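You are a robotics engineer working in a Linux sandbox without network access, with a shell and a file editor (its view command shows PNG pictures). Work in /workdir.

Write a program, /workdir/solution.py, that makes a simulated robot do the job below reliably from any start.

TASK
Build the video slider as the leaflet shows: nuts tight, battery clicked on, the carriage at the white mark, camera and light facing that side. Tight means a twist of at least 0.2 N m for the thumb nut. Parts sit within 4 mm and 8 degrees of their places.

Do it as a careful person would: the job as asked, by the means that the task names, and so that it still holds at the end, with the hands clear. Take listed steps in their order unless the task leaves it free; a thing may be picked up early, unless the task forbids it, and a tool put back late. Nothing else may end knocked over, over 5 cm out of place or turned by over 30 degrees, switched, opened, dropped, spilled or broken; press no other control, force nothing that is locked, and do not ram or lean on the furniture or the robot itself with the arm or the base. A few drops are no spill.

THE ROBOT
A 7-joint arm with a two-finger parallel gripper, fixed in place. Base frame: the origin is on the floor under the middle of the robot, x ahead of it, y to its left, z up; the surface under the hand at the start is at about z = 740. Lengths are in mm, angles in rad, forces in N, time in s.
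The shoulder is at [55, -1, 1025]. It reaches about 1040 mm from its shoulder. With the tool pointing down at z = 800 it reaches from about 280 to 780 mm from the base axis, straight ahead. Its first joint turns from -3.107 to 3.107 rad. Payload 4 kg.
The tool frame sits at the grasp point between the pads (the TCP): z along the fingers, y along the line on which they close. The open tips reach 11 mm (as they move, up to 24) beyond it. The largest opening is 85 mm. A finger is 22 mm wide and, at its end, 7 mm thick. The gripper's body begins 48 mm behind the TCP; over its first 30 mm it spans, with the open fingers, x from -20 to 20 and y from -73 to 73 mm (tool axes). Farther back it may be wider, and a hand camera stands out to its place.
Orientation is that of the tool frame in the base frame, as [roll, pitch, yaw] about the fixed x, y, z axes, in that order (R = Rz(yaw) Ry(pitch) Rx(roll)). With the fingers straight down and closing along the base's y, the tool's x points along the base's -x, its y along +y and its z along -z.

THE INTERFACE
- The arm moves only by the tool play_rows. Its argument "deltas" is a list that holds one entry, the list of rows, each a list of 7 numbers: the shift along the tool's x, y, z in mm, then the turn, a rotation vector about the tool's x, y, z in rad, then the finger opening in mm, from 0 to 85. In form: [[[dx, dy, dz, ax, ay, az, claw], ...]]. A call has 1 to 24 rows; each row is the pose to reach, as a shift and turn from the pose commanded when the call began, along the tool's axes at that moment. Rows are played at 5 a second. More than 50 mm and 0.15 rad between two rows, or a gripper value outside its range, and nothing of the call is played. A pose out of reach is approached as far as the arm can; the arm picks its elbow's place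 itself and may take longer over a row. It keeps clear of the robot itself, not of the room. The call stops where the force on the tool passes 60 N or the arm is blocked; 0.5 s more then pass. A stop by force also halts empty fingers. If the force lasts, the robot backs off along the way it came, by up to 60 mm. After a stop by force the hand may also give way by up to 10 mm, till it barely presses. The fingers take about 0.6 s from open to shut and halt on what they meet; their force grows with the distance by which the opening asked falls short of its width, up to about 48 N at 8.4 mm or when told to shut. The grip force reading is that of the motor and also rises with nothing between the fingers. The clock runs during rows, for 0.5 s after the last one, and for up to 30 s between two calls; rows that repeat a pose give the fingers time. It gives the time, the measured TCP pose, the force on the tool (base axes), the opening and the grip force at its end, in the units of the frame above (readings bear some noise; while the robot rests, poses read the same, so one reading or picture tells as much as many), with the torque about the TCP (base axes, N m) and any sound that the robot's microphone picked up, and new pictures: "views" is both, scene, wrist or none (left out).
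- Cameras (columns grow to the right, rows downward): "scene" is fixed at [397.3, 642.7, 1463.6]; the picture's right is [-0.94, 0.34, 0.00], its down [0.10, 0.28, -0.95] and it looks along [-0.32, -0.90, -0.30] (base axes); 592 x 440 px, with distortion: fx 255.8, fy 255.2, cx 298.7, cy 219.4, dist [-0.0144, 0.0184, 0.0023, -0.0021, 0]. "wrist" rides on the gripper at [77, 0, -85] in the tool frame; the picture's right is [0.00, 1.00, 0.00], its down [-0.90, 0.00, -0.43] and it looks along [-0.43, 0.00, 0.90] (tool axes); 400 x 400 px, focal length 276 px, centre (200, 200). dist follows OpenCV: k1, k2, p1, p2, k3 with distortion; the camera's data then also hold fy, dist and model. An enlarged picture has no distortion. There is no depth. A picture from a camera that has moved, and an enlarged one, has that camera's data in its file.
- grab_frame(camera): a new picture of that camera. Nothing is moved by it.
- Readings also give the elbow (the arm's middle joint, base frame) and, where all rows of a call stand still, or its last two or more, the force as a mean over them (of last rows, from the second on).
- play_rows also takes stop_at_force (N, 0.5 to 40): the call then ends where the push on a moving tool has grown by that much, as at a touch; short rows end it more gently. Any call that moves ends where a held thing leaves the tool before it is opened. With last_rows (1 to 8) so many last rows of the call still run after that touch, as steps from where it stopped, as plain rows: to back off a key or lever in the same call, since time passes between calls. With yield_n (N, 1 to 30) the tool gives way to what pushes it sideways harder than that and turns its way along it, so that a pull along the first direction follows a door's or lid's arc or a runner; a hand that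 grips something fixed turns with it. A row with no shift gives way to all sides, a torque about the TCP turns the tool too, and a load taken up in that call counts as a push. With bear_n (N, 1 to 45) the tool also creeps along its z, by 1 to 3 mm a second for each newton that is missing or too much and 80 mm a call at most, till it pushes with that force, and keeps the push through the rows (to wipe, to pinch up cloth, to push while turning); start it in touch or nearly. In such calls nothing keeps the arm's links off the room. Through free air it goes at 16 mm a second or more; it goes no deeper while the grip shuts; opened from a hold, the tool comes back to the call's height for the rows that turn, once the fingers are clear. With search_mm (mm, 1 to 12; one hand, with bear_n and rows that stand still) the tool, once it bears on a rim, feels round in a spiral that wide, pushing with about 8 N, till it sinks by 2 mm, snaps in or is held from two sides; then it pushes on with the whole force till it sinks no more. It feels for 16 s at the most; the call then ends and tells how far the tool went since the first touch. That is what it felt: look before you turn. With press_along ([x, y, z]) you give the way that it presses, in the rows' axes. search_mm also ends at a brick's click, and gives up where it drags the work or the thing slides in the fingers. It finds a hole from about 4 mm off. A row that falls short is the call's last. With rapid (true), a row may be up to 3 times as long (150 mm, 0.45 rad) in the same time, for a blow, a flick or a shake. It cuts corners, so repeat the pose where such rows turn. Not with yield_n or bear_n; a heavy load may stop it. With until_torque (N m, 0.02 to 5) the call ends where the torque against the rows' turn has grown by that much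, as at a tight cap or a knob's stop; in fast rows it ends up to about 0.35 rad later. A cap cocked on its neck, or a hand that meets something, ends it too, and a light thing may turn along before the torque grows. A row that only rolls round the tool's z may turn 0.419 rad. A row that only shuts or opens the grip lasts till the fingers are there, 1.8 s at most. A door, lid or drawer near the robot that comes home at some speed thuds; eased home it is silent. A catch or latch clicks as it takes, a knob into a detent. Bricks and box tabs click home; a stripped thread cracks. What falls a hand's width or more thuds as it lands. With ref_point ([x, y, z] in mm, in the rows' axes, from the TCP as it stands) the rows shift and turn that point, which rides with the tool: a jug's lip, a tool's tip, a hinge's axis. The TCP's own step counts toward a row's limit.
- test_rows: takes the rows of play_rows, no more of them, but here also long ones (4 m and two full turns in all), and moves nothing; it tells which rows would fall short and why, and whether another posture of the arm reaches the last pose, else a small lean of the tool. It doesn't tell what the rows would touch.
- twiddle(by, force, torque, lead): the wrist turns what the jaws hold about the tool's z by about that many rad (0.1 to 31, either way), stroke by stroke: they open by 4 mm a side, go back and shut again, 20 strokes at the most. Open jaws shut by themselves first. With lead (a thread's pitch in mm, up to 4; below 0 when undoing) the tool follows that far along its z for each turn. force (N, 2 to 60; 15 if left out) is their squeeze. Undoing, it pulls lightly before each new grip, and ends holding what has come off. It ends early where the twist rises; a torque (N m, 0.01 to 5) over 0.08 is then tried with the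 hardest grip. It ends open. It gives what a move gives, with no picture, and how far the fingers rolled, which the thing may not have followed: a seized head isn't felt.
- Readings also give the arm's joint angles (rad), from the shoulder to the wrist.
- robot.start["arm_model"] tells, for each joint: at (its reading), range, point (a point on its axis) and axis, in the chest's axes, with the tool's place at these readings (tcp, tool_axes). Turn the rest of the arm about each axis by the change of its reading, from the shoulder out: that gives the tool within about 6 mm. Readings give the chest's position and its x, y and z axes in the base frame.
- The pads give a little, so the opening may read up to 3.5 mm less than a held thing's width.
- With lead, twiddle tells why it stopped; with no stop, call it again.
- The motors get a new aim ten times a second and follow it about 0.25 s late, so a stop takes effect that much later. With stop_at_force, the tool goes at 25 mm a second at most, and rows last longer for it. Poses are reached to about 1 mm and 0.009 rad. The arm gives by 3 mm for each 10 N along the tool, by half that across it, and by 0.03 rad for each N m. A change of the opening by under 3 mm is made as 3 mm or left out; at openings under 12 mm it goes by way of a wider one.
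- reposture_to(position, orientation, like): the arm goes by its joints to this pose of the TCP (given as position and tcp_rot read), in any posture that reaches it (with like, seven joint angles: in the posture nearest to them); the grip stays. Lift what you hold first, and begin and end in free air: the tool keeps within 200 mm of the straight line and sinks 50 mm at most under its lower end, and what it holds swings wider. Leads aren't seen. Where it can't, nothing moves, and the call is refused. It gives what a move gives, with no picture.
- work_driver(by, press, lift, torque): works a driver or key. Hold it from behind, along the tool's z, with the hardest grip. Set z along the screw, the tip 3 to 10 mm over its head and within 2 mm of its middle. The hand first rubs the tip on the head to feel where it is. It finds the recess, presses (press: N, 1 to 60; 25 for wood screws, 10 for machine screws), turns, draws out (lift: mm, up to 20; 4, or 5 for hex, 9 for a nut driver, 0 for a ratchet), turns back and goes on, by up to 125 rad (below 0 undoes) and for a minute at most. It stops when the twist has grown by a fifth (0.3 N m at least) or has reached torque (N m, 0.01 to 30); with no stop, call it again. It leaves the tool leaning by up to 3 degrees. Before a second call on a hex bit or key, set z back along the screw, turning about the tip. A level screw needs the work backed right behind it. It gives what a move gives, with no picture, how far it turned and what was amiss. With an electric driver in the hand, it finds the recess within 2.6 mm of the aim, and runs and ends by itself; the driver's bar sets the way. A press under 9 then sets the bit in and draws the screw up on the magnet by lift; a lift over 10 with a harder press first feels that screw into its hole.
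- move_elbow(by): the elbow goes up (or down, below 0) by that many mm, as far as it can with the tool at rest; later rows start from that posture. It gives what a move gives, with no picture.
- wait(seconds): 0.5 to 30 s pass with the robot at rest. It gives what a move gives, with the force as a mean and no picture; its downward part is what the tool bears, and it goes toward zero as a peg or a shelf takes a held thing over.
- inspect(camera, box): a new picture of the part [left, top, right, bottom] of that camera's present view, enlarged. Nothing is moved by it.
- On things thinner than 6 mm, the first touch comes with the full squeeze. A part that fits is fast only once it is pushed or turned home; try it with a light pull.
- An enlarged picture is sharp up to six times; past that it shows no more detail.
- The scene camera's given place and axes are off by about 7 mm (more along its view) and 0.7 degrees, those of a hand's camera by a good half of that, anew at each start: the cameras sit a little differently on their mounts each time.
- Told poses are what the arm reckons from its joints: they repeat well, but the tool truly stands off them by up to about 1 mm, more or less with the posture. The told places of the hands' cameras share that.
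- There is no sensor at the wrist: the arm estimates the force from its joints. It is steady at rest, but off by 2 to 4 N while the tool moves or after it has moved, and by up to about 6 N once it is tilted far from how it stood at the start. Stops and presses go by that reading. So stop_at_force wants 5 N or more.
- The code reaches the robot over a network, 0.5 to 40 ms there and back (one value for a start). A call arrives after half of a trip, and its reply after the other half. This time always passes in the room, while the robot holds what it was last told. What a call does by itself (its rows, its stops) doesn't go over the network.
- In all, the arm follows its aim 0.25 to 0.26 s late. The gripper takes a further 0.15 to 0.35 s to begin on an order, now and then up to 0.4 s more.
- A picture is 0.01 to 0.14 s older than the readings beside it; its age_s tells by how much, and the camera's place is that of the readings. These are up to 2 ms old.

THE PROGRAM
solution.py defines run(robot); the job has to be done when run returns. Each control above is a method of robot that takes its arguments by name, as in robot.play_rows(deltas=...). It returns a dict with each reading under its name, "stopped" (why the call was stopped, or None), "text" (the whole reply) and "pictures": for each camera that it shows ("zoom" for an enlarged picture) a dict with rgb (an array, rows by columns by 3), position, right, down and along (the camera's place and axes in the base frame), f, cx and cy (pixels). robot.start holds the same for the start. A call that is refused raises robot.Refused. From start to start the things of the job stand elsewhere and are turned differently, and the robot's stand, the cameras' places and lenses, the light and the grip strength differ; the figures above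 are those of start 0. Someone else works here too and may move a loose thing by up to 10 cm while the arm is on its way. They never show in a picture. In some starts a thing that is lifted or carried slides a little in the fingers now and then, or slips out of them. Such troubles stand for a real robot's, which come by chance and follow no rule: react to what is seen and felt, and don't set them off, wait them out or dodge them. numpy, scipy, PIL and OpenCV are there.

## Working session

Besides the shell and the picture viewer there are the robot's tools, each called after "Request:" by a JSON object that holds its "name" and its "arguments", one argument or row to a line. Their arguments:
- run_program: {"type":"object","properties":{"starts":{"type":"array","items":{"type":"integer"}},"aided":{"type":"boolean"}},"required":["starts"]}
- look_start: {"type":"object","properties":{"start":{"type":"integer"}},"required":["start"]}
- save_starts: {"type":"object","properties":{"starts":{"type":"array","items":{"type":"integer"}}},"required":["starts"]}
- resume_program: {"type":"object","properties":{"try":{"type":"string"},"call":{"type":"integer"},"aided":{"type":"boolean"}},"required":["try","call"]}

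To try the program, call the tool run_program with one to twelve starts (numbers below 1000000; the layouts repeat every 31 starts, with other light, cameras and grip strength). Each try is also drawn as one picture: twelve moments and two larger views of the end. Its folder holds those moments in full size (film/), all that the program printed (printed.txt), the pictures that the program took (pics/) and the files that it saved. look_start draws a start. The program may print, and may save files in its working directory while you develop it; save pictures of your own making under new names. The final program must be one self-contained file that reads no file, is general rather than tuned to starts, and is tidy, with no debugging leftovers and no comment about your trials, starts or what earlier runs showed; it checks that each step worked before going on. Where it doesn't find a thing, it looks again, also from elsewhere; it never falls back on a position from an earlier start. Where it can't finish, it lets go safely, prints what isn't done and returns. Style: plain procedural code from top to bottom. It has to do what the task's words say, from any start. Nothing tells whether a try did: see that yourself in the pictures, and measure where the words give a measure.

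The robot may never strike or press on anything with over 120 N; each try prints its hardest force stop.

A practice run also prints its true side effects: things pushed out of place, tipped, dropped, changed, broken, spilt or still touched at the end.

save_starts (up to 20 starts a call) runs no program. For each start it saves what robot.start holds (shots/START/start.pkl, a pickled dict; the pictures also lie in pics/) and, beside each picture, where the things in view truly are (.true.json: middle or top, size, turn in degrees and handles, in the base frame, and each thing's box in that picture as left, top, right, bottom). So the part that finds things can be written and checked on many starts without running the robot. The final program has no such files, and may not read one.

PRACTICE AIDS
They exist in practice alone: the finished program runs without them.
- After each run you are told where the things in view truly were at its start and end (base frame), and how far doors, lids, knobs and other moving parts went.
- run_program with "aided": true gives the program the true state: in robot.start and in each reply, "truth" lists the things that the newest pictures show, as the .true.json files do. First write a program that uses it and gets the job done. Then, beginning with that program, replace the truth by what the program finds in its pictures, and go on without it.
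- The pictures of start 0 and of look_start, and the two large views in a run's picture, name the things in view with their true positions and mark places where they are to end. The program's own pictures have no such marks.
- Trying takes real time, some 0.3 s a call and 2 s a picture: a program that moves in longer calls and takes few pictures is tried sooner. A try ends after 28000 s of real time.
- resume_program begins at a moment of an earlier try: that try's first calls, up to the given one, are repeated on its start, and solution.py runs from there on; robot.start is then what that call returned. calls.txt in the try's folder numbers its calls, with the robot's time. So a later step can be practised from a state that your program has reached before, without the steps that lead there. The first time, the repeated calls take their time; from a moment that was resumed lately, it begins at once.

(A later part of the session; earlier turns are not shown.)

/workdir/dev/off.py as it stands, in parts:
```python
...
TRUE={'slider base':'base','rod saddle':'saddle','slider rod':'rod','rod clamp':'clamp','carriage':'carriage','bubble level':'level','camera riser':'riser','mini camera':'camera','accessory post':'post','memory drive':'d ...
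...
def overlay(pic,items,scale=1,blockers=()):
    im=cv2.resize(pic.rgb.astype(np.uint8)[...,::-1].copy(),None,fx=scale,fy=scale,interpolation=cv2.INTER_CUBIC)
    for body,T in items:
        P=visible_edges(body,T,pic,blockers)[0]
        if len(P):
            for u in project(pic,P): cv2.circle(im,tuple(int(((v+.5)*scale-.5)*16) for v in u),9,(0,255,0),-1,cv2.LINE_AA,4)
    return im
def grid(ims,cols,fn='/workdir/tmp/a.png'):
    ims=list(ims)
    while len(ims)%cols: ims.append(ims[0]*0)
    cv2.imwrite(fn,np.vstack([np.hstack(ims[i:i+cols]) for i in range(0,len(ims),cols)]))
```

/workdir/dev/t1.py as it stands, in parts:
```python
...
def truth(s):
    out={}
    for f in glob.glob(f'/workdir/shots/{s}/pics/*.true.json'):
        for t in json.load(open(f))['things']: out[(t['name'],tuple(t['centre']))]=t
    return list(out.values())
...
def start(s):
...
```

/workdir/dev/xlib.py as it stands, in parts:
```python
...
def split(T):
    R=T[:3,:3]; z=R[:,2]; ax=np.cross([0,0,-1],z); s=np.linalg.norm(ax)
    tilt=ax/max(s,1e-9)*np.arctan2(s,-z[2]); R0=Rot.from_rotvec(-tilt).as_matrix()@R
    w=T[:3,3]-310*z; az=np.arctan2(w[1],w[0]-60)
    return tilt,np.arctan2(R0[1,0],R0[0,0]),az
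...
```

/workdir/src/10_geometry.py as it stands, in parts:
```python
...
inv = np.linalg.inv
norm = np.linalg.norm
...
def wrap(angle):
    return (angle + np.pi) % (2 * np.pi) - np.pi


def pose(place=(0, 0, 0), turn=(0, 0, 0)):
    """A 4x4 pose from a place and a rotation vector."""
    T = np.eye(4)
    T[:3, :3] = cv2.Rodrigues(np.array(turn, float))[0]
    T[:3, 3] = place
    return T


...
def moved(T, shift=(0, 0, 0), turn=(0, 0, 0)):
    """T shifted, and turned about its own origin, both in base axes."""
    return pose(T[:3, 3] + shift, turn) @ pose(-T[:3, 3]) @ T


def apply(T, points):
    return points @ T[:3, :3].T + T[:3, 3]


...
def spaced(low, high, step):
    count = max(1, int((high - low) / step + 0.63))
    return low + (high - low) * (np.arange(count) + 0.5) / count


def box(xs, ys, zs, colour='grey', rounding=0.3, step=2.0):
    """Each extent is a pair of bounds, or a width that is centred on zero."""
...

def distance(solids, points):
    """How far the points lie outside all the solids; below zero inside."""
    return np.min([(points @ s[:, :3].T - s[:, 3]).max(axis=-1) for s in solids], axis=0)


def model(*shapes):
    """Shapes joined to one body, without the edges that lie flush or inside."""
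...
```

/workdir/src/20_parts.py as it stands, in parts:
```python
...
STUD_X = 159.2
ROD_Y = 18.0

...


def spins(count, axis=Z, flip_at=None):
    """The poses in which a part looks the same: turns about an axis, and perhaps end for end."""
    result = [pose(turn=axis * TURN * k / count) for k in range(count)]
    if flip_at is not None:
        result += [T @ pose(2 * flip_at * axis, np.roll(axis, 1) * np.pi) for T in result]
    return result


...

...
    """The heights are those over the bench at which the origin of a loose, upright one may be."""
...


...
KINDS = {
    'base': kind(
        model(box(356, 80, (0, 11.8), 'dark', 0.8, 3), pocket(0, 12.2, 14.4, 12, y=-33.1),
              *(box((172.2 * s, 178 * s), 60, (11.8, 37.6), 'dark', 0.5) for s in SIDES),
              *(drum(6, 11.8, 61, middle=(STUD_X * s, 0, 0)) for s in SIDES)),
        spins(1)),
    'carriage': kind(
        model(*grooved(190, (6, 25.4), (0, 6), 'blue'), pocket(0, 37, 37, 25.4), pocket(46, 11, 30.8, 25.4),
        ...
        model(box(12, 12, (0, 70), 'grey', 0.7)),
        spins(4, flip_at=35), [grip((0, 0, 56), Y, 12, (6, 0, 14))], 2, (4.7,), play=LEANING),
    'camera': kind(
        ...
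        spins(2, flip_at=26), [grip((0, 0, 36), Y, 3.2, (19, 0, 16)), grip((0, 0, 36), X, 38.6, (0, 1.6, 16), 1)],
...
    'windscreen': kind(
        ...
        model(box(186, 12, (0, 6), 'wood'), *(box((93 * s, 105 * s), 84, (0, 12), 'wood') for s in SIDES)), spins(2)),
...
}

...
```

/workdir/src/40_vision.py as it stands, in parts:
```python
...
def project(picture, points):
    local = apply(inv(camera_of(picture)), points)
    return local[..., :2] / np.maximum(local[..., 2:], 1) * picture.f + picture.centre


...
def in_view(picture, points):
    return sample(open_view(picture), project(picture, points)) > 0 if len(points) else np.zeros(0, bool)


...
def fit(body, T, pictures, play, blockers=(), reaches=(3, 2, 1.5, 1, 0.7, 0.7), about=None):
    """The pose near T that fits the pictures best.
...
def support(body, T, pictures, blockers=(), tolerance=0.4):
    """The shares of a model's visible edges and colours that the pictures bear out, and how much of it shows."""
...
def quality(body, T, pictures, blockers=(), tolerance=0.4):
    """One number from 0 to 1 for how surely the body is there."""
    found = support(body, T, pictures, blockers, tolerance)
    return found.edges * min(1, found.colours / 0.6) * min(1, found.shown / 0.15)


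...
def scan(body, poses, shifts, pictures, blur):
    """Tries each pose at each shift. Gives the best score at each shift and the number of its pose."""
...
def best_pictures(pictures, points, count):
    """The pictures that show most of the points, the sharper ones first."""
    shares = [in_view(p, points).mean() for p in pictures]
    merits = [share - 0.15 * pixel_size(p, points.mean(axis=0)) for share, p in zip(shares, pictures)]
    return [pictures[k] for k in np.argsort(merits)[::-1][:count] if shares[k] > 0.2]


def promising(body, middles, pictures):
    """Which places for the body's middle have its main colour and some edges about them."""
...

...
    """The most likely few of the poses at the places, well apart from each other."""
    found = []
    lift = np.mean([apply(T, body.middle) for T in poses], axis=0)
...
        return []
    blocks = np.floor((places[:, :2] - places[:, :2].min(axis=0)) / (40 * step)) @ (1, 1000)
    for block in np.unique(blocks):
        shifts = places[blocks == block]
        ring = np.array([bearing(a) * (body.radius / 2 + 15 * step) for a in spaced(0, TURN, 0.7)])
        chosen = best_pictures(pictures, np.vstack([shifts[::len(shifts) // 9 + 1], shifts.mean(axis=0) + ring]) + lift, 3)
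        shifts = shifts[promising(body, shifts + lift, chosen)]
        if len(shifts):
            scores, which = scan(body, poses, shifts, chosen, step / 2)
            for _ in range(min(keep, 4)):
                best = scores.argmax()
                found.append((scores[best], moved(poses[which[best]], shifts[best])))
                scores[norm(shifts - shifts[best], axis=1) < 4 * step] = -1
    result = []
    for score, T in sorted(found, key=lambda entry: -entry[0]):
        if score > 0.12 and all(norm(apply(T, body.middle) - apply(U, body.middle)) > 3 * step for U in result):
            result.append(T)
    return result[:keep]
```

View /workdir/tmp/a.png

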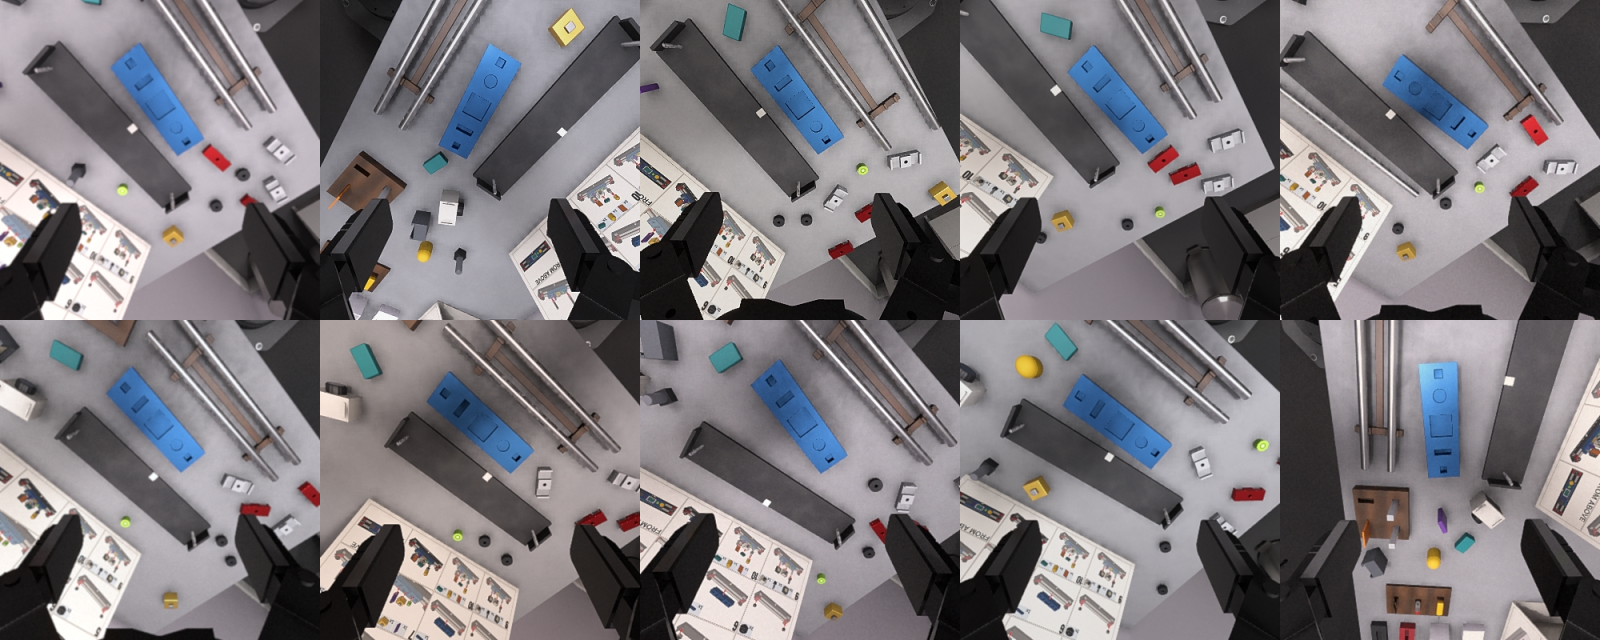

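```bash
cd /workdir && cat > src/45_spot.py <<'E'


# ---------------------------------------------------------------- spotting parts

FLAT = (15, 15, 0.5, 0.003, 0.003, 0.3)
LOOSE = (10, 10, 3, 0.1, 0.1, 0.3)
SURE = 0.55


def patch(radius, step):
    """Level shifts that fill a circle."""
    line = np.arange(-(radius // step), radius // step + 1) * step
    shifts = np.array(np.meshgrid(line, line, [0.0])).reshape(3, -1).T
    return shifts[norm(shifts, axis=1) <= radius + step / 2]


def turned(kind, stance, step):
    """A stance in all its different turns about the upright through the part's middle."""
    up, middle = stance[2, :3], apply(stance, kind.body.middle) * (1, 1, 0)
    repeats = sum(up @ S[:3, :3] @ up > 0.999 for S in kind.alike)
    reach = norm((apply(stance, kind.body.cloud) - middle)[:, :2], axis=1).max()
    return [pose(turn=Z * a) @ pose(-middle) @ stance for a in spaced(0, TURN / repeats, min(1.3 * step / reach, 0.3))]


def blockers_of(*apart):
    """The known things, but for those, as bodies with poses."""
    return [(t.body, t.T) for t in state.things if t.T is not None and not any(t is other for other in apart)]


def overlaps(body, T, blockers, depth=4.0):
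    points = apply(T, np.vstack([body.cloud[::5], body.middle]))
    return any(distance(other.solids, apply(inv(U), points)).min() < -depth for other, U in blockers
               if norm(apply(U, other.middle) - points[-1]) < body.radius + other.radius)


def settle(kind, T, pictures, blockers, play, reach=4.0):
    """Fits a part from a rough pose, and also turned end for end. Gives the quality and the better pose."""
    pictures = best_pictures(pictures, apply(T, kind.body.cloud[::7]), 5)
    results = []
    for S in spins(1 if len(kind.alike) > 1 else 2):
        U = fit(kind.body, T @ S, pictures, play, blockers, np.geomspace(reach, 0.7, 6))
        results.append((quality(kind.body, U, pictures, blockers), U))
    return max(results, key=lambda entry: entry[0])


def spot(kind, stances, places, pictures, blockers, keep=6):
    """Where such a part may be, as (quality, pose), the best first."""
    step = float(np.clip(kind.body.radius / 16, 3.5, 10))
    places = places(step)
    results = []
    for stance in stances:
        for T in search(kind.body, turned(kind, stance, step), places, step, pictures, keep, blockers):
            found = settle(kind, T, pictures, blockers, kind.play, 1.3 * step)
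            if not overlaps(kind.body, found[1], blockers):
                results.append(found)
    return sorted(results, key=lambda entry: -entry[0])
E
python3 - <<'E'
import re
s=open('/workdir/src/20_parts.py').read()
s=s.replace('''def kind(body, alike, grips=(), count=1, heights=(0.0,), squeeze=6.0):
    """The heights are those over the bench at which the origin of a loose, upright one may be."""
    return SimpleNamespace(body=body, alike=alike, grips=grips, count=count, heights=heights, squeeze=squeeze)''','''def kind(body, alike, grips=(), count=1, heights=(0.0,), squeeze=6.0, lean=0.0, play=FLAT):
    """The heights are those over the bench at which the origin of a loose, upright one may be."""
    return SimpleNamespace(body=body, alike=alike, grips=grips, count=count, squeeze=squeeze, play=play,
                           stances=[pose(Z * height, X * lean) for height in heights])''')
s=s.replace("ROD_Y = 18.0\n","ROD_Y = 18.0\n\n# How far a rough pose may be off: three shifts and three turns.\nFLAT = (15, 15, 0.5, 0.003, 0.003, 0.3)\nLEANING = (15, 15, 1.0, 0.05, 0.05, 0.3)\n")
s=s.replace("spins(1), count=2),\n}\nLEAFLET_LEAN = pose((0, 0, 2), (1.05, 0, 0))","spins(2, Y), count=2,\n                    heights=(2.0,), lean=1.05, play=LEANING),\n}")
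s=s.replace("2, (4.7,)),","2, (4.7,), play=LEANING),").replace("heights=(6.0,)),","heights=(6.0,), play=LEANING),")
open('/workdir/src/20_parts.py','w').write(s)
s=open('/workdir/src/45_spot.py').read()
s=s.replace("FLAT = (15, 15, 0.5, 0.003, 0.003, 0.3)\nLOOSE = (10, 10, 3, 0.1, 0.1, 0.3)\n","")
open('/workdir/src/45_spot.py','w').write(s)
s=open('/workdir/src/40_vision.py').read()
s=s.replace('def search(body, poses, places, step, pictures, keep):','def search(body, poses, places, step, pictures, keep, blockers=()):')
s=s.replace('''    blocks = np.floor(''','''    for other, U in blockers:
        places = places[distance(other.solids, apply(inv(U), places + lift)) > 0]
    if not len(places):
        return []
    blocks = np.floor(''')
open('/workdir/src/40_vision.py','w').write(s)
E
cat > dev/t2.py <<'E'
__name__='x'
exec(open('/workdir/dev/t1.py').read())
import io,contextlib
ORDER='base leaflet stand rack rod riser windscreen drive battery level clamp camera light saddle microphone nut post filter'.split()
for s in map(int,sys.argv[1].split(',')):
    with contextlib.redirect_stdout(io.StringIO()): P,T=start(s)
    px=np.vstack([p.smooth[::5,::5].reshape(-1,3) for p in P[1:7]]); px=px[(px.min(1)>.7*px.max(1))&(px.max(1)<240)&(px.min(1)>60)]
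    c=np.median(px/px.mean(1,keepdims=True),axis=0); state.cast=c.astype(np.float32)
    for p in P: p.cache.clear()
    state.things=[SimpleNamespace(name='carriage',body=KINDS['carriage'].body,T=T)]
    a0=np.arctan2(T[1,3],T[0,3]-60)
    def places(step):
        p=patch(980,step); r=norm(p,axis=1); a=wrap(np.arctan2(p[:,1],p[:,0])-a0)
        return p[(r>200)&(abs(a)<1.25)]+(60,0,BENCH)
    pics=P[7:]; tr=truth(s); print('start',s,c)
    for name in (sys.argv[2].split(',') if sys.argv[2:] else ORDER):
        k=KINDS[name]; t0=time.time()
        R=spot(k,k.stances,places,pics,blockers_of(),6); n=0; line=''
        for q,U in R:
            if overlaps(k.body,U,blockers_of()): continue
            m=apply(U,k.body.middle); e=[m-t['centre'] for t in tr if TRUE[t['name']]==name]
            e=min(e,key=norm) if e else m
            if n<k.count: state.things.append(SimpleNamespace(name=name,body=k.body,T=U)); line+=f' {q:.2f} {e.round(1)}'
            else: line+=f' | {q:.2f}'; break
            n+=1
        print(f'  {name:10s} {time.time()-t0:4.1f}s',line)
    pickle.dump([(t.name,t.T) for t in state.things]+[('mount',state.mount)],open(f'/workdir/tmp/things{s}.pkl','wb'))
    W=[p for p in pics if p.tag=='wide'][2:14]
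    grid([overlay(p,blockers_of()) for p in W],4)
E
OMP_NUM_THREADS=1 python3 dev/t2.py 0
```

```text
start 0 [1.01 0.97 1.02]
  base        4.9s  0.75 [0.7 0.3 0.1] | 0.29
  leaflet     2.0s  0.93 [ 682.3 -555.6  871.6] 0.75 [940.6 126.9 870.4] | 0.72
  stand       3.2s  0.75 [ 108.8 -535.6  749.4] | 0.33
  rack        1.7s  0.20 [ 293.6 -276.4  747.6] | 0.04
  rod         2.4s  0.68 [640.8 371.3 -11.2] 0.67 [631.  370.6   0.4] | 0.57
  riser       1.5s  0.73 [0.5 1.4 0.2] | 0.23
  windscreen  1.2s  0.86 [ 0.9 -0.2  0.1] | 0.15
  drive       1.2s  0.76 [ 0.5 -0.8 -0.5] | 0.06
  battery     1.3s  0.79 [ 255.6 -458.6  748.2] | 0.00
  level       1.0s  0.76 [0.5 0.  0.3] | 0.00
  clamp       1.7s  0.80 [-0.4  0.1 -0.3] 0.76 [ 0.3  0.4 -0. ] | 0.48
  camera      5.9s  0.55 [ 0.3 -0.3  0.2] | 0.45
  light       5.4s  0.63 [ 259.6 -561.5  762.3] | 0.52
  saddle      3.4s  0.78 [ 0.4 -0.1 -0.1] 0.71 [-0.5  0.3 -0.5] | 0.32
  microphone  2.1s  0.55 [-0.4 -0.1 -0.2] | 0.18
  nut         1.7s  0.78 [ 546.  -172.2  748. ] 0.76 [ 626.8 -212.8  747.9] | 0.06
  post        2.1s  0.62 [ 383.2 -202.3   -0.2] 0.60 [ 372.9 -191.7   -0.6] | 0.55
  filter      1.7s  0.06 [  45.2 -771.4  770.9] | 0.05
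```

View /workdir/tmp/a.png

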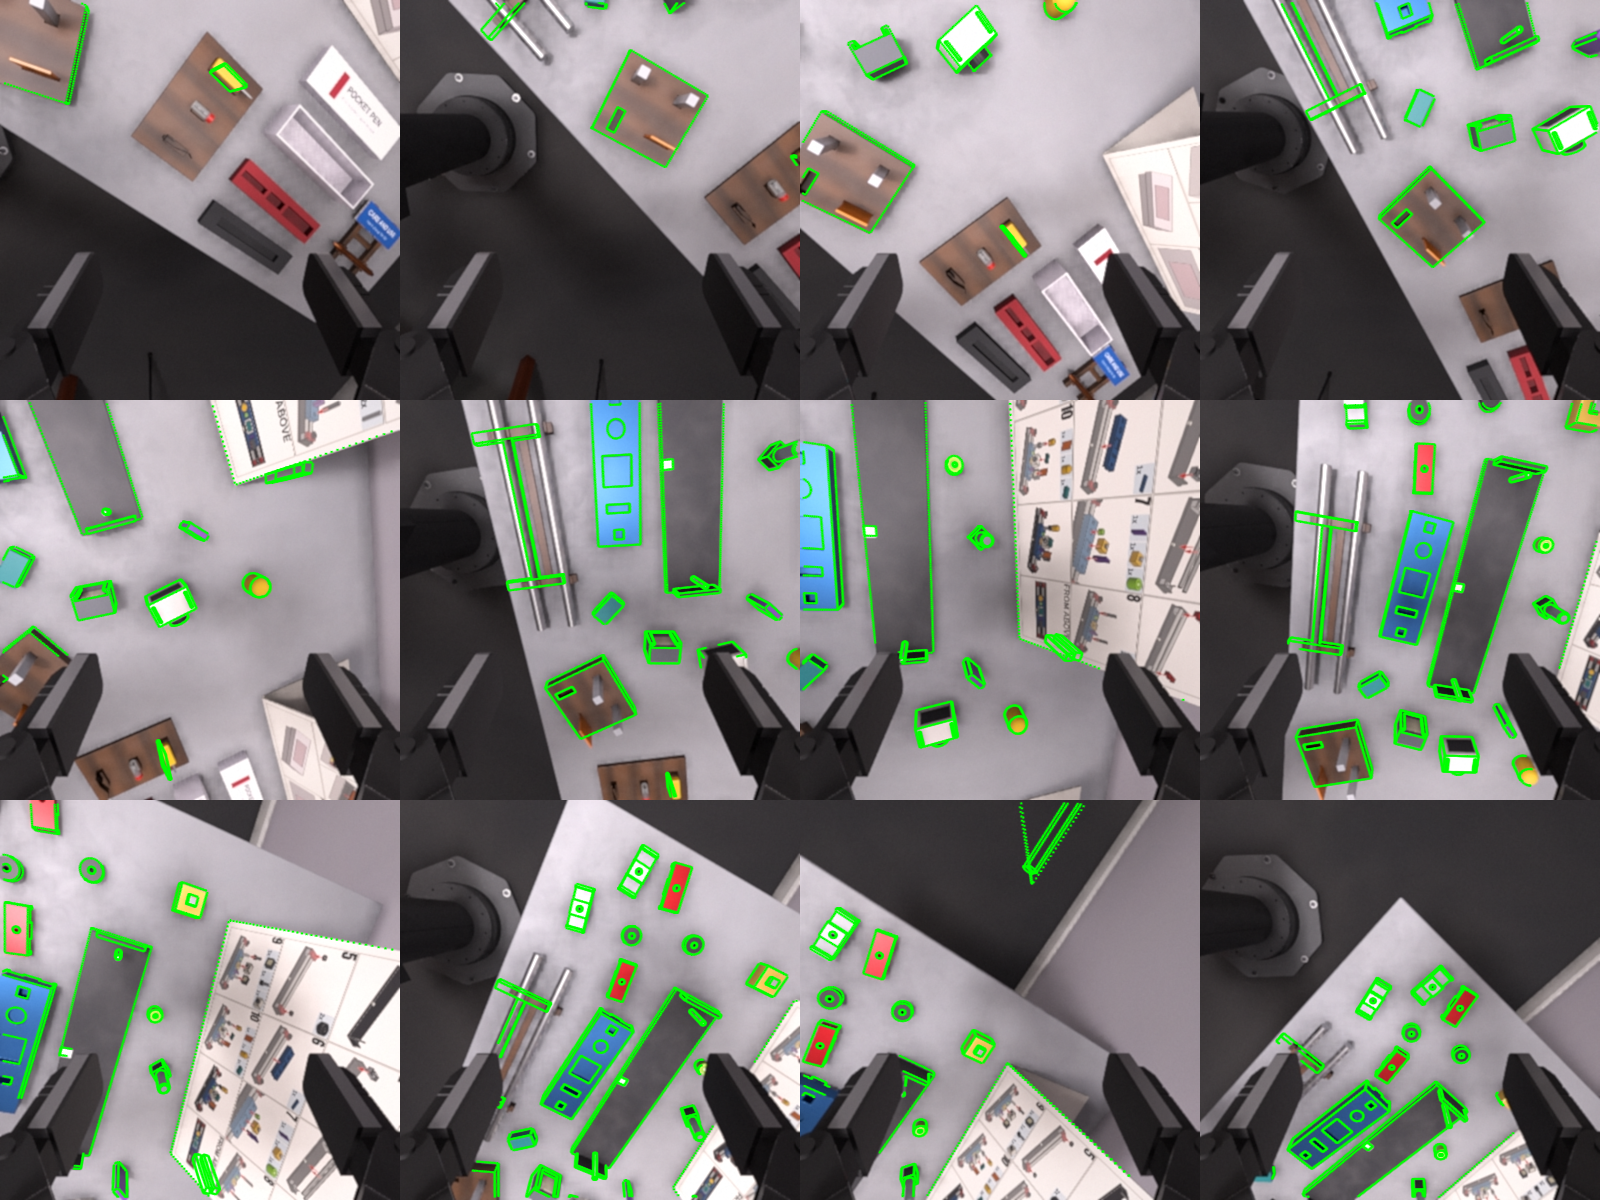

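```bash
cd /workdir && python3 - <<'E'
s=open('/workdir/src/10_geometry.py').read()
s=s.replace('''def distance(solids''','''def unseen(shape):
    """A shape that only takes up room."""
    return SimpleNamespace(planes=shape.planes, edges=shape.edges[:0], skin=shape.skin[:0], colour=None)


def distance(solids''')
open('/workdir/src/10_geometry.py','w').write(s)
s=open('/workdir/src/20_parts.py').read()
s=s.replace('''    'leaflet': kind(model(box(420, (0, 297), (-2, 0), 'white', 0, 6)), spins(2, Y), count=2,
                    heights=(2.0,), lean=1.05, play=LEANING),''','''    'leaflet': kind(
        model(box(420, (0, 297), (-2, 0), 'white', 0, 6), unseen(box(420, (0, 297), (-150, -2), step=50))),
        spins(2, Y), count=2, heights=(2.0,), lean=1.05, play=LEANING),''')
open('/workdir/src/20_parts.py','w').write(s)
s=open('/workdir/src/45_spot.py').read()
s=s[:s.index('def overlaps')]+'''def overlaps(body, T, blockers):
    """Whether the upper half of a body would be inside something else."""
    points, middle = apply(T, body.cloud[::3]), apply(T, body.middle)
    points = np.vstack([points[points[:, 2] > middle[2]], middle])
    return any(distance(other.solids, apply(inv(U), points)).min() < -3 for other, U in blockers
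               if norm(apply(U, other.middle) - middle) < body.radius + other.radius)


def coverage(body, T, pictures):
    """How much of a body lies within at least one of the pictures."""
    return np.any([in_view(p, apply(T, body.cloud[::5])) for p in pictures], axis=0).mean()


def settle(kind, T, pictures, blockers, play, reach=4.0):
    """Fits a part from a rough pose, and also turned end for end. Gives the quality and the better pose."""
    body, results = kind.body, []
    pictures = best_pictures(pictures, apply(T, body.cloud[::7]), 5)
    if reach > 6:
        poses = [moved(T, turn=Z * a * reach / body.radius) for a in np.linspace(-1, 1, 9)]
        shifts = patch(1.2 * reach, 2.5)
        scores, which = scan(body, poses, shifts, pictures, 1.3)
        T = moved(poses[which[scores.argmax()]], shifts[scores.argmax()])
    for S in spins(1 if len(kind.alike) > 1 else 2):
        T = fit(body, T @ S, pictures, play, blockers, np.geomspace(min(reach, 4.5), 0.7, 6))
        results.append((quality(body, T, pictures, blockers), T))
    return max(results, key=lambda entry: entry[0])


def spot(kind, stances, places, pictures, blockers, keep=6):
    """Where such a part may be, as (quality, pose), the best first."""
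    step = float(np.clip(kind.body.radius / 16, 3.5, 9))
    places = places(step)
    results = []
    for stance in stances:
        for T in search(kind.body, turned(kind, stance, step), places, step, pictures, keep, blockers):
            found, T = settle(kind, T, pictures, blockers, kind.play, 1.3 * step)
            if not overlaps(kind.body, T, blockers):
                results.append((found * coverage(kind.body, T, pictures), T))
    return sorted(results, key=lambda entry: -entry[0])
'''
open('/workdir/src/45_spot.py','w').write(s)
s=open('/workdir/dev/t2.py').read()
s=s.replace('stand rack rod','stand rod rack').replace("line+=f' | {q:.2f}'","line+=f' | {q:.2f} {m.round()}'")
open('/workdir/dev/t2.py','w').write(s)
E
(OMP_NUM_THREADS=1 python3 dev/t2.py 0,1,3 > tmp/o1.txt &  OMP_NUM_THREADS=1 python3 dev/t2.py 11,18,8 > tmp/o2.txt; wait); cat tmp/o1.txt tmp/o2.txt
```

```text
start 0 [1.01 0.97 1.02]
  base        5.0s  0.72 [ 0.8  0.2 -0. ] | 0.32 [ 220. -226.  770.]
  leaflet     2.6s  0.62 [ 681.9 -555.2  871.8] 0.13 [804.    3.3 870.6] | 0.06 [905. 106. 871.]
  stand       2.8s  0.79 [ 108.7 -535.3  750.1] | 0.41 [  16. -738.  749.]
  rod         2.5s  0.80 [ -2.4   3.  -11.3] 0.66 [ 7.3 -3.2 -0.4] | 0.64 [ 330. -311.  760.]
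  rack        1.6s  0.14 [ 324.8 -307.2  747. ] | 0.03 [  56. -697.  747.]
  riser       1.4s  0.73 [0.5 1.4 0.2] | 0.23 [ 380. -773.  756.]
  windscreen  1.1s  0.86 [ 0.9 -0.2  0.1] | 0.15 [  53. -784.  761.]
  drive       1.0s  0.76 [ 0.5 -0.8 -0.5] | 0.06 [ 413. -627.  766.]
  battery     1.0s  0.80 [ 255.6 -458.6  748.2]
  level       0.9s  0.76 [0.5 0.  0.3] | 0.00 [ 694. -749.  748.]
  clamp       1.4s  0.76 [ 0.3  0.4 -0. ] 0.48 [-624.7 -569.8   -0.6] | 0.39 [ -99. -815.  748.]
  camera      5.3s  0.55 [ 0.3 -0.3  0.2] | 0.45 [ -32. -868.  764.]
  light       4.7s  0.64 [ 259.6 -561.5  762.3] | 0.52 [918. 403. 762.]
  saddle      2.9s  0.78 [ 0.4 -0.1 -0.1] 0.32 [-81.1 -85.5  -0.2] | 0.27 [ 210. -389.  750.]
  microphone  1.9s  0.55 [-0.4 -0.1 -0.2] | 0.22 [ 151. -518.  770.]
  nut         1.6s  0.78 [ 546.  -172.2  748. ] 0.76 [ 626.8 -212.8  747.9] | 0.15 [-140. -742.  748.]
  post        1.9s  0.62 [-0. -1. -1.] 0.61 [ 383.2 -202.4   -0.2] | 0.58 [ 523. -707.  779.]
  filter      1.6s  0.66 [  69.7 -551.4  771.5] | 0.32 [  65. -563.  773.]
start 1 [0.99 0.98 1.03]
  base        4.6s  0.85 [-0.1  1.7  0.1] | 0.49 [264. 232. 770.]
  leaflet     2.2s  0.63 [676.9 509.4 872.2] 0.58 [ 717.2 -178.1  866.3] | 0.51 [ 782. -243.  867.]
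  stand       2.7s  0.92 [539.6  34.6 750. ] | 0.08 [1011.   87.  750.]
  rod         2.5s  0.80 [3.9 2.7 0.3] 0.76 [4.1 2.6 0.5] | 0.73 [286. 221. 747.]
  rack        1.5s  0.33 [305.1 271.  746.6] | 0.04 [210. 288. 746.]
  riser       1.3s  0.81 [-1.   0.2 -1. ] | 0.21 [729. 115. 756.]
  windscreen  0.9s  0.99 [ 0.7  0.9 -0.3] | 0.00 [809. -42. 761.]
  drive       0.9s 
  battery     1.2s  0.98 [504.1 189.6 748.8]
  level       0.9s  0.89 [-1.1  0.6  0.3] | 0.00 [865. 497. 748.]
  clamp       1.4s  0.93 [-0.6 -0.  -0.1] 0.89 [-0.6  0.2 -0.2] | 0.78 [ 928. -311.  748.]
  camera      5.0s  0.76 [-0.2  1.  -0.5] | 0.38 [393. 145. 764.]
  light       4.9s  0.82 [645.1 124.8 760.8] | 0.46 [530. -18. 762.]
  saddle      2.9s  0.84 [-1.   0.3 -0.6] 0.76 [-0.3  0.4 -0.8] | 0.41 [214. 420. 750.]
  microphone  2.0s  0.79 [ 0.4  1.6 -0.5] | 0.34 [543.  80. 770.]
  nut         1.7s  0.92 [186.  583.2 748. ] 0.90 [254.8 549.5 748.1] | 0.22 [372. 169. 748.]
  post        2.0s  0.00 [101.3 709.6  -0.3] 0.00 [ 86.8 694.8  -0.3] | 0.00 [624. 765. 780.]
  filter      1.4s  0.57 [535.6  -4.6 771.8] | 0.33 [539. -16. 772.]
start 3 [1.01 0.99 1.  ]
  base        4.4s  0.82 [-0.6  0.5  0.5] | 0.22 [ 644. -495.  769.]
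  leaflet     2.1s  0.65 [ 692.3 -487.4  869.7] 0.35 [   1.2 -919.4  871.1] | 0.33 [  31. -890.  871.]
  stand       2.6s  0.91 [  97.8 -452.5  749.9] | 0.44 [  -9. -644.  750.]
  rod         2.3s  0.94 [ 2.1 -1.6 -0.9] 0.83 [-16.6 -30.1  11.5] | 0.74 [ 348. -250.  760.]
  rack        1.6s  0.44 [ 338.2 -235.3  748.3]
  riser       1.4s  0.41 [-1.  -0.5 -0.1] | 0.25 [ 393. -637.  756.]
  windscreen  1.1s  0.97 [-0.6  0.3  0. ] | 0.04 [560.  49. 761.]
  drive       1.1s  0.94 [-1.4 -0.2 -0.5] | 0.21 [ 405. -546.  766.]
  battery     1.2s  0.96 [ 291.9 -412.1  749.4]
  level       1.0s  0.73 [-0.2 -0.2  0.1] | 0.07 [ 525. -158.  748.]
  clamp       1.5s  0.80 [-0.3 -0.7 -1.1] 0.75 [-0.4  0.5 -0.6] | 0.61 [-112. -731.  748.]
  camera      5.1s  0.70 [ 0.7  0.1 -1.5] | 0.40 [ 189. -521.  764.]
  light       4.6s  0.79 [ 187.4 -528.2  762.3] | 0.31 [ 750. -140.  762.]
  saddle      2.8s  0.81 [-1.2  0.4  0.1] 0.71 [-0.2 -0.3 -0.8] | 0.37 [ 613. -200.  750.]
  microphone  1.9s  0.70 [ 0.2 -0.1 -0.4] | 0.30 [ 403. -160.  770.]
  nut         1.5s  0.87 [ 673.6 -309.7  747.4] 0.86 [ 661.7 -247.1  747.5] | 0.17 [-276. -897.  748.]
  post        1.9s  0.82 [-0.3  1.2 -0.7] 0.61 [746.1 915.3  -0.3] | 0.50 [ 403. -160.  779.]
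  filter      1.5s  0.41 [-286.6 -917.9  772. ] | 0.38 [  56. -445.  772.]
start 11 [1.05 0.98 0.97]
  base        4.9s  0.82 [0.6 0.1 1. ] | 0.53 [ 511. -417.  771.]
  leaflet     2.3s  0.60 [ 698.7 -556.7  873.8] 0.35 [943.6  45.2 870.5]
  stand       3.0s  0.90 [ 142.7 -499.1  750. ] | 0.43 [  15. -738.  747.]
  rod         2.6s  0.84 [ 324.7 -149.5   -0.3] 0.80 [ 0.3 -0.7  1.2] | 0.73 [ 326. -282.  748.]
  rack        1.5s  0.28 [ 338.1 -326.3  746.8] | 0.04 [  56. -698.  747.]
  riser       1.2s  0.24 [-111.  -697.7    0.2] | 0.20 [  35. -804.  756.]
  windscreen  1.1s  0.26 [-357.   -31.7    0.2] | 0.04 [532. -60. 761.]
  drive       1.0s  0.76 [-0.1 -1.7 -0.5] | 0.20 [ 347. -718.  766.]
  battery     1.0s  0.93 [ 258.4 -584.4  749.3]
  level       0.9s  0.85 [-0.2 -0.4  0.3] | 0.00 [ 742. -704.  748.]
  clamp       1.3s  0.88 [ 0.6 -0.   0.1] 0.81 [ 0.5 -0.4  0. ] | 0.50 [-110. -803.  749.]
  camera      5.2s  0.66 [ 0.5 -0.1 -0.4] | 0.43 [ -32. -868.  764.]
  light       4.9s  0.77 [ 138.2 -658.   762.4] | 0.22 [ 592. -105.  762.]
  saddle      2.9s  0.85 [ 0.6  0.3 -0.2] 0.78 [-0.2  0.  -0.1] | 0.31 [ 238. -413.  750.]
  microphone  1.9s  0.70 [ 0.2  0.3 -0.3] | 0.26 [ 190. -504.  770.]
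  nut         1.6s  0.90 [ 683.9 -381.9  747.7] 0.89 [ 624.6 -429.3  747.8] | 0.09 [ 246. -406.  748.]
  post        2.0s  0.60 [-0.7 -0.7 -0.2] 0.35 [62.2 65.1 -0.2] | 0.30 [ 802. -365.  780.]
  filter      1.6s  0.56 [ 101.  -492.7  772.5] | 0.38 [ 116. -482.  772.]
start 18 [1.02 0.97 1.01]
  base        4.6s  0.81 [ 1.   1.2 -0.9] | 0.48 [ 592. -169.  768.]
  leaflet     2.2s  0.77 [ 757.4 -247.8  870.4] 0.68 [331.2 -85.3 867.9] | 0.66 [ 330. -497.  869.]
  stand       2.7s  0.89 [ 343.  -487.1  749.4] | 0.49 [ 401. -758.  750.]
  rod         2.5s  0.77 [325.4  10.1   0.5] 0.63 [310.5 -52.5 -11.7] | 0.59 [ 670. -285.  760.]
  rack        1.3s  0.32 [ 431.5 -715.1  746.4]
  riser       1.3s  0.83 [-0.9  1.3 -1. ] | 0.28 [ 498. -770.  756.]
  windscreen  1.2s  0.99 [ 0.7  0.7 -0.2] | 0.19 [ 491. -766.  761.]
  drive       1.1s  0.94 [ 0.9  1.  -0.6]
  battery     1.3s  0.99 [ 524.6 -553.8  748.6]
  level       0.9s  0.88 [-0.1  1.2 -0.3]
  clamp       1.3s  0.92 [ 0.1  1.1 -0.3] 0.47 [  92.4 -981.2   -0.4] | 0.46 [ 389. -894.  748.]
  camera      5.3s  0.76 [ 1.4  0.8 -1.2] | 0.48 [ 491. -886.  764.]
  light       4.5s  0.80 [ 323.4 -615.7  760.7] | 0.43 [ 350. -350.  762.]
  saddle      2.6s  0.87 [-0.7  1.2 -1.1] 0.39 [  0.2 -15.   -0.3] | 0.30 [ 304. -876.  750.]
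  microphone  1.8s  0.77 [ 0.5  0.9 -0.7] | 0.23 [ 299. -438.  770.]
  nut         1.6s  0.93 [581.1  13.3 747.5] 0.28 [ 305.7 -875.5  747.6] | 0.14 [ 309. -311.  748.]
  post        1.8s  0.77 [-0.1  0.6 -1. ] 0.34 [421.  -16.7  -0.5] | 0.25 [ 808. -472.  780.]
  filter      1.6s  0.90 [ 315.6 -518.1  774.2] | 0.40 [ 315. -533.  770.]
start 8 [1.02 0.98 1.01]
  base        4.4s  0.80 [-0.8 -0.1  0.6] | 0.29 [ 530. -605.  771.]
  leaflet     2.1s  0.61 [ 561.9 -699.1  873.1] 0.46 [-150.4 -826.3  869. ] | 0.21 [ 282. -230.  871.]
  stand       2.3s  0.86 [ 133.8 -574.   749.1]
  rod         2.0s  0.81 [-0.9 -0.  -0.6] 0.79 [ 2.6 -3.4  0.1] | 0.46 [ 507. -554.  760.]
  rack        1.3s  0.29 [ 336.9 -296.1  747.5] | 0.06 [ 354. -287.  746.]
  riser       1.1s  0.80 [-0.9 -0.9 -0.3] | 0.33 [  40. -856.  756.]
  windscreen  1.0s  0.89 [-1.4 -0.3  0.4] | 0.54 [  36. -845.  761.]
  drive       1.0s  0.88 [-1.1  0.5 -0.7] | 0.35 [  21. -627.  766.]
  battery     1.0s  0.99 [ 230.8 -478.   748.9]
  level       0.9s  0.84 [-0.7 -0.7 -0.5]
  clamp       1.4s  0.94 [-0.8 -0.  -0.3] 0.86 [-0.3  0.2 -0.1] | 0.53 [ 465. -227.  747.]
  camera      5.0s  0.69 [-1.1 -0.4 -1. ] | 0.30 [ 537. -281.  764.]
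  light       4.3s  0.69 [ 224.1 -670.8  761.4] | 0.47 [963. 364. 762.]
  saddle      2.7s  0.83 [-0.2  0.1 -0.7] 0.82 [-0.3  0.1 -1.2] | 0.40 [ 551. -305.  750.]
  microphone  1.8s  0.61 [ 0.5 -1.2 -0.4] | 0.35 [ 130. -616.  770.]
  nut         1.6s  0.93 [ 648.7 -380.   746.9] 0.85 [ 724.2 -490.6  747.4] | 0.15 [ 357. -200.  748.]
  post        1.7s  0.75 [-0.8  0.2 -1.1] 0.53 [747.  935.1  -0.3] | 0.49 [903. 351. 780.]
  filter      1.4s  0.72 [  92.2 -572.7  773.1] | 0.27 [  59. -851.  772.]
```

```bash
cd /workdir && cat > dev/t3.py <<'E'
__name__='x'
exec(open('/workdir/dev/t1.py').read())
import io,contextlib
ims=[]
for a in sys.argv[1:]:
    s,name=a.split(':'); s=int(s)
    with contextlib.redirect_stdout(io.StringIO()): P,T=start(s)
    px=np.vstack([p.smooth[::5,::5].reshape(-1,3) for p in P[1:7]]); px=px[(px.min(1)>.7*px.max(1))&(px.max(1)<240)&(px.min(1)>60)]
    c=np.median(px/px.mean(1,keepdims=True),axis=0); state.cast=c.astype(np.float32)
    for p in P: p.cache.clear()
    k=KINDS[name]
    for t in truth(s):
        if TRUE[t['name']]!=name: continue
        T=pose(t['centre'],Z*np.radians(t['yaw']))@pose(-k.body.middle)
        pics=best_pictures(P[7:],apply(T,k.body.cloud[::7]),6)
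        T=fit(k.body,T,pics,k.play)
        print(a,t['centre'],apply(T,k.body.middle),[(round(u.edges,2),round(u.colours,2)) for u in (support(k.body,T,[p]) for p in pics)],'scan',scan(k.body,[T],np.zeros((1,3)),pics[:3],1.75)[0],promising(k.body,apply(T,k.body.middle)[None],pics[:3]))
        for i in range(6):
            if i>=len(pics): ims.append(np.zeros((240,240,3),np.uint8)); continue
            p=pics[i]; u=project(p,apply(T,k.body.middle)); sc=2 if name!='rod' else .6
            im=overlay(p,[(k.body,T)] if i%2 else [],sc); ims.append(cv2.getRectSubPix(im,(240,240),tuple(float(v) for v in u*sc)))
grid(ims,6)
E
OMP_NUM_THREADS=1 python3 dev/t3.py 1:drive 1:post 11:riser 11:windscreen 3:riser
```

```text
1:drive [623.0, -18.0, 766.0] [624.04 -17.45 766.  ] [(np.float64(0.81), np.float64(1.0)), (np.float64(0.79), np.float64(0.94)), (np.float64(0.86), np.float64(1.0)), (np.float64(0.91), np.float64(1.0)), (np.float64(0.87), np.float64(0.9)), (np.float64(0.83), np.float64(1.0))] scan [0.49] [ True]
1:post [543.0, 80.0, 780.0] [542.89  79.96 779.8 ] [(np.float64(0.84), np.float64(1.0)), (np.float64(0.81), np.float64(1.0)), (np.float64(0.49), np.float64(0.87)), (np.float64(0.48), np.float64(0.86)), (np.float64(0.74), np.float64(1.0)), (np.float64(0.37), np.float64(0.85))] scan [0.36] [ True]
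1:post [582.0, 27.0, 780.0] [581.25  27.55 779.22] [(np.float64(0.75), np.float64(1.0)), (np.float64(0.71), np.float64(0.98)), (np.float64(0.56), np.float64(0.88)), (np.float64(0.69), np.float64(1.0)), (np.float64(0.66), np.float64(1.0)), (np.float64(0.45), np.float64(0.87))] scan [0.37] [ True]
11:riser [521.0, -58.0, 756.0] [521.27 -58.03 754.84] [(np.float64(0.62), np.float64(0.18)), (np.float64(0.63), np.float64(0.18)), (np.float64(0.81), np.float64(0.34)), (np.float64(0.83), np.float64(0.33)), (np.float64(0.83), np.float64(0.18)), (np.float64(0.7), np.float64(0.97))] scan [0.53] [False]
11:windscreen [407.0, -753.0, 761.0] [ 407.59 -753.53  761.34] [(np.float64(1.0), np.float64(1.0)), (np.float64(1.0), np.float64(1.0)), (np.float64(0.97), np.float64(0.99)), (np.float64(0.94), np.float64(1.0)), (np.float64(0.95), np.float64(1.0))] scan [0.77] [ True]
3:riser [550.0, 32.0, 756.0] [549.5   32.43 756.09] [(np.float64(0.94), np.float64(0.18)), (np.float64(0.96), np.float64(0.18)), (np.float64(0.53), np.float64(0.33)), (np.float64(0.66), np.float64(0.38)), (np.float64(0.75), np.float64(0.39)), (np.float64(0.78), np.float64(0.51))] scan [0.56] [ True]
```

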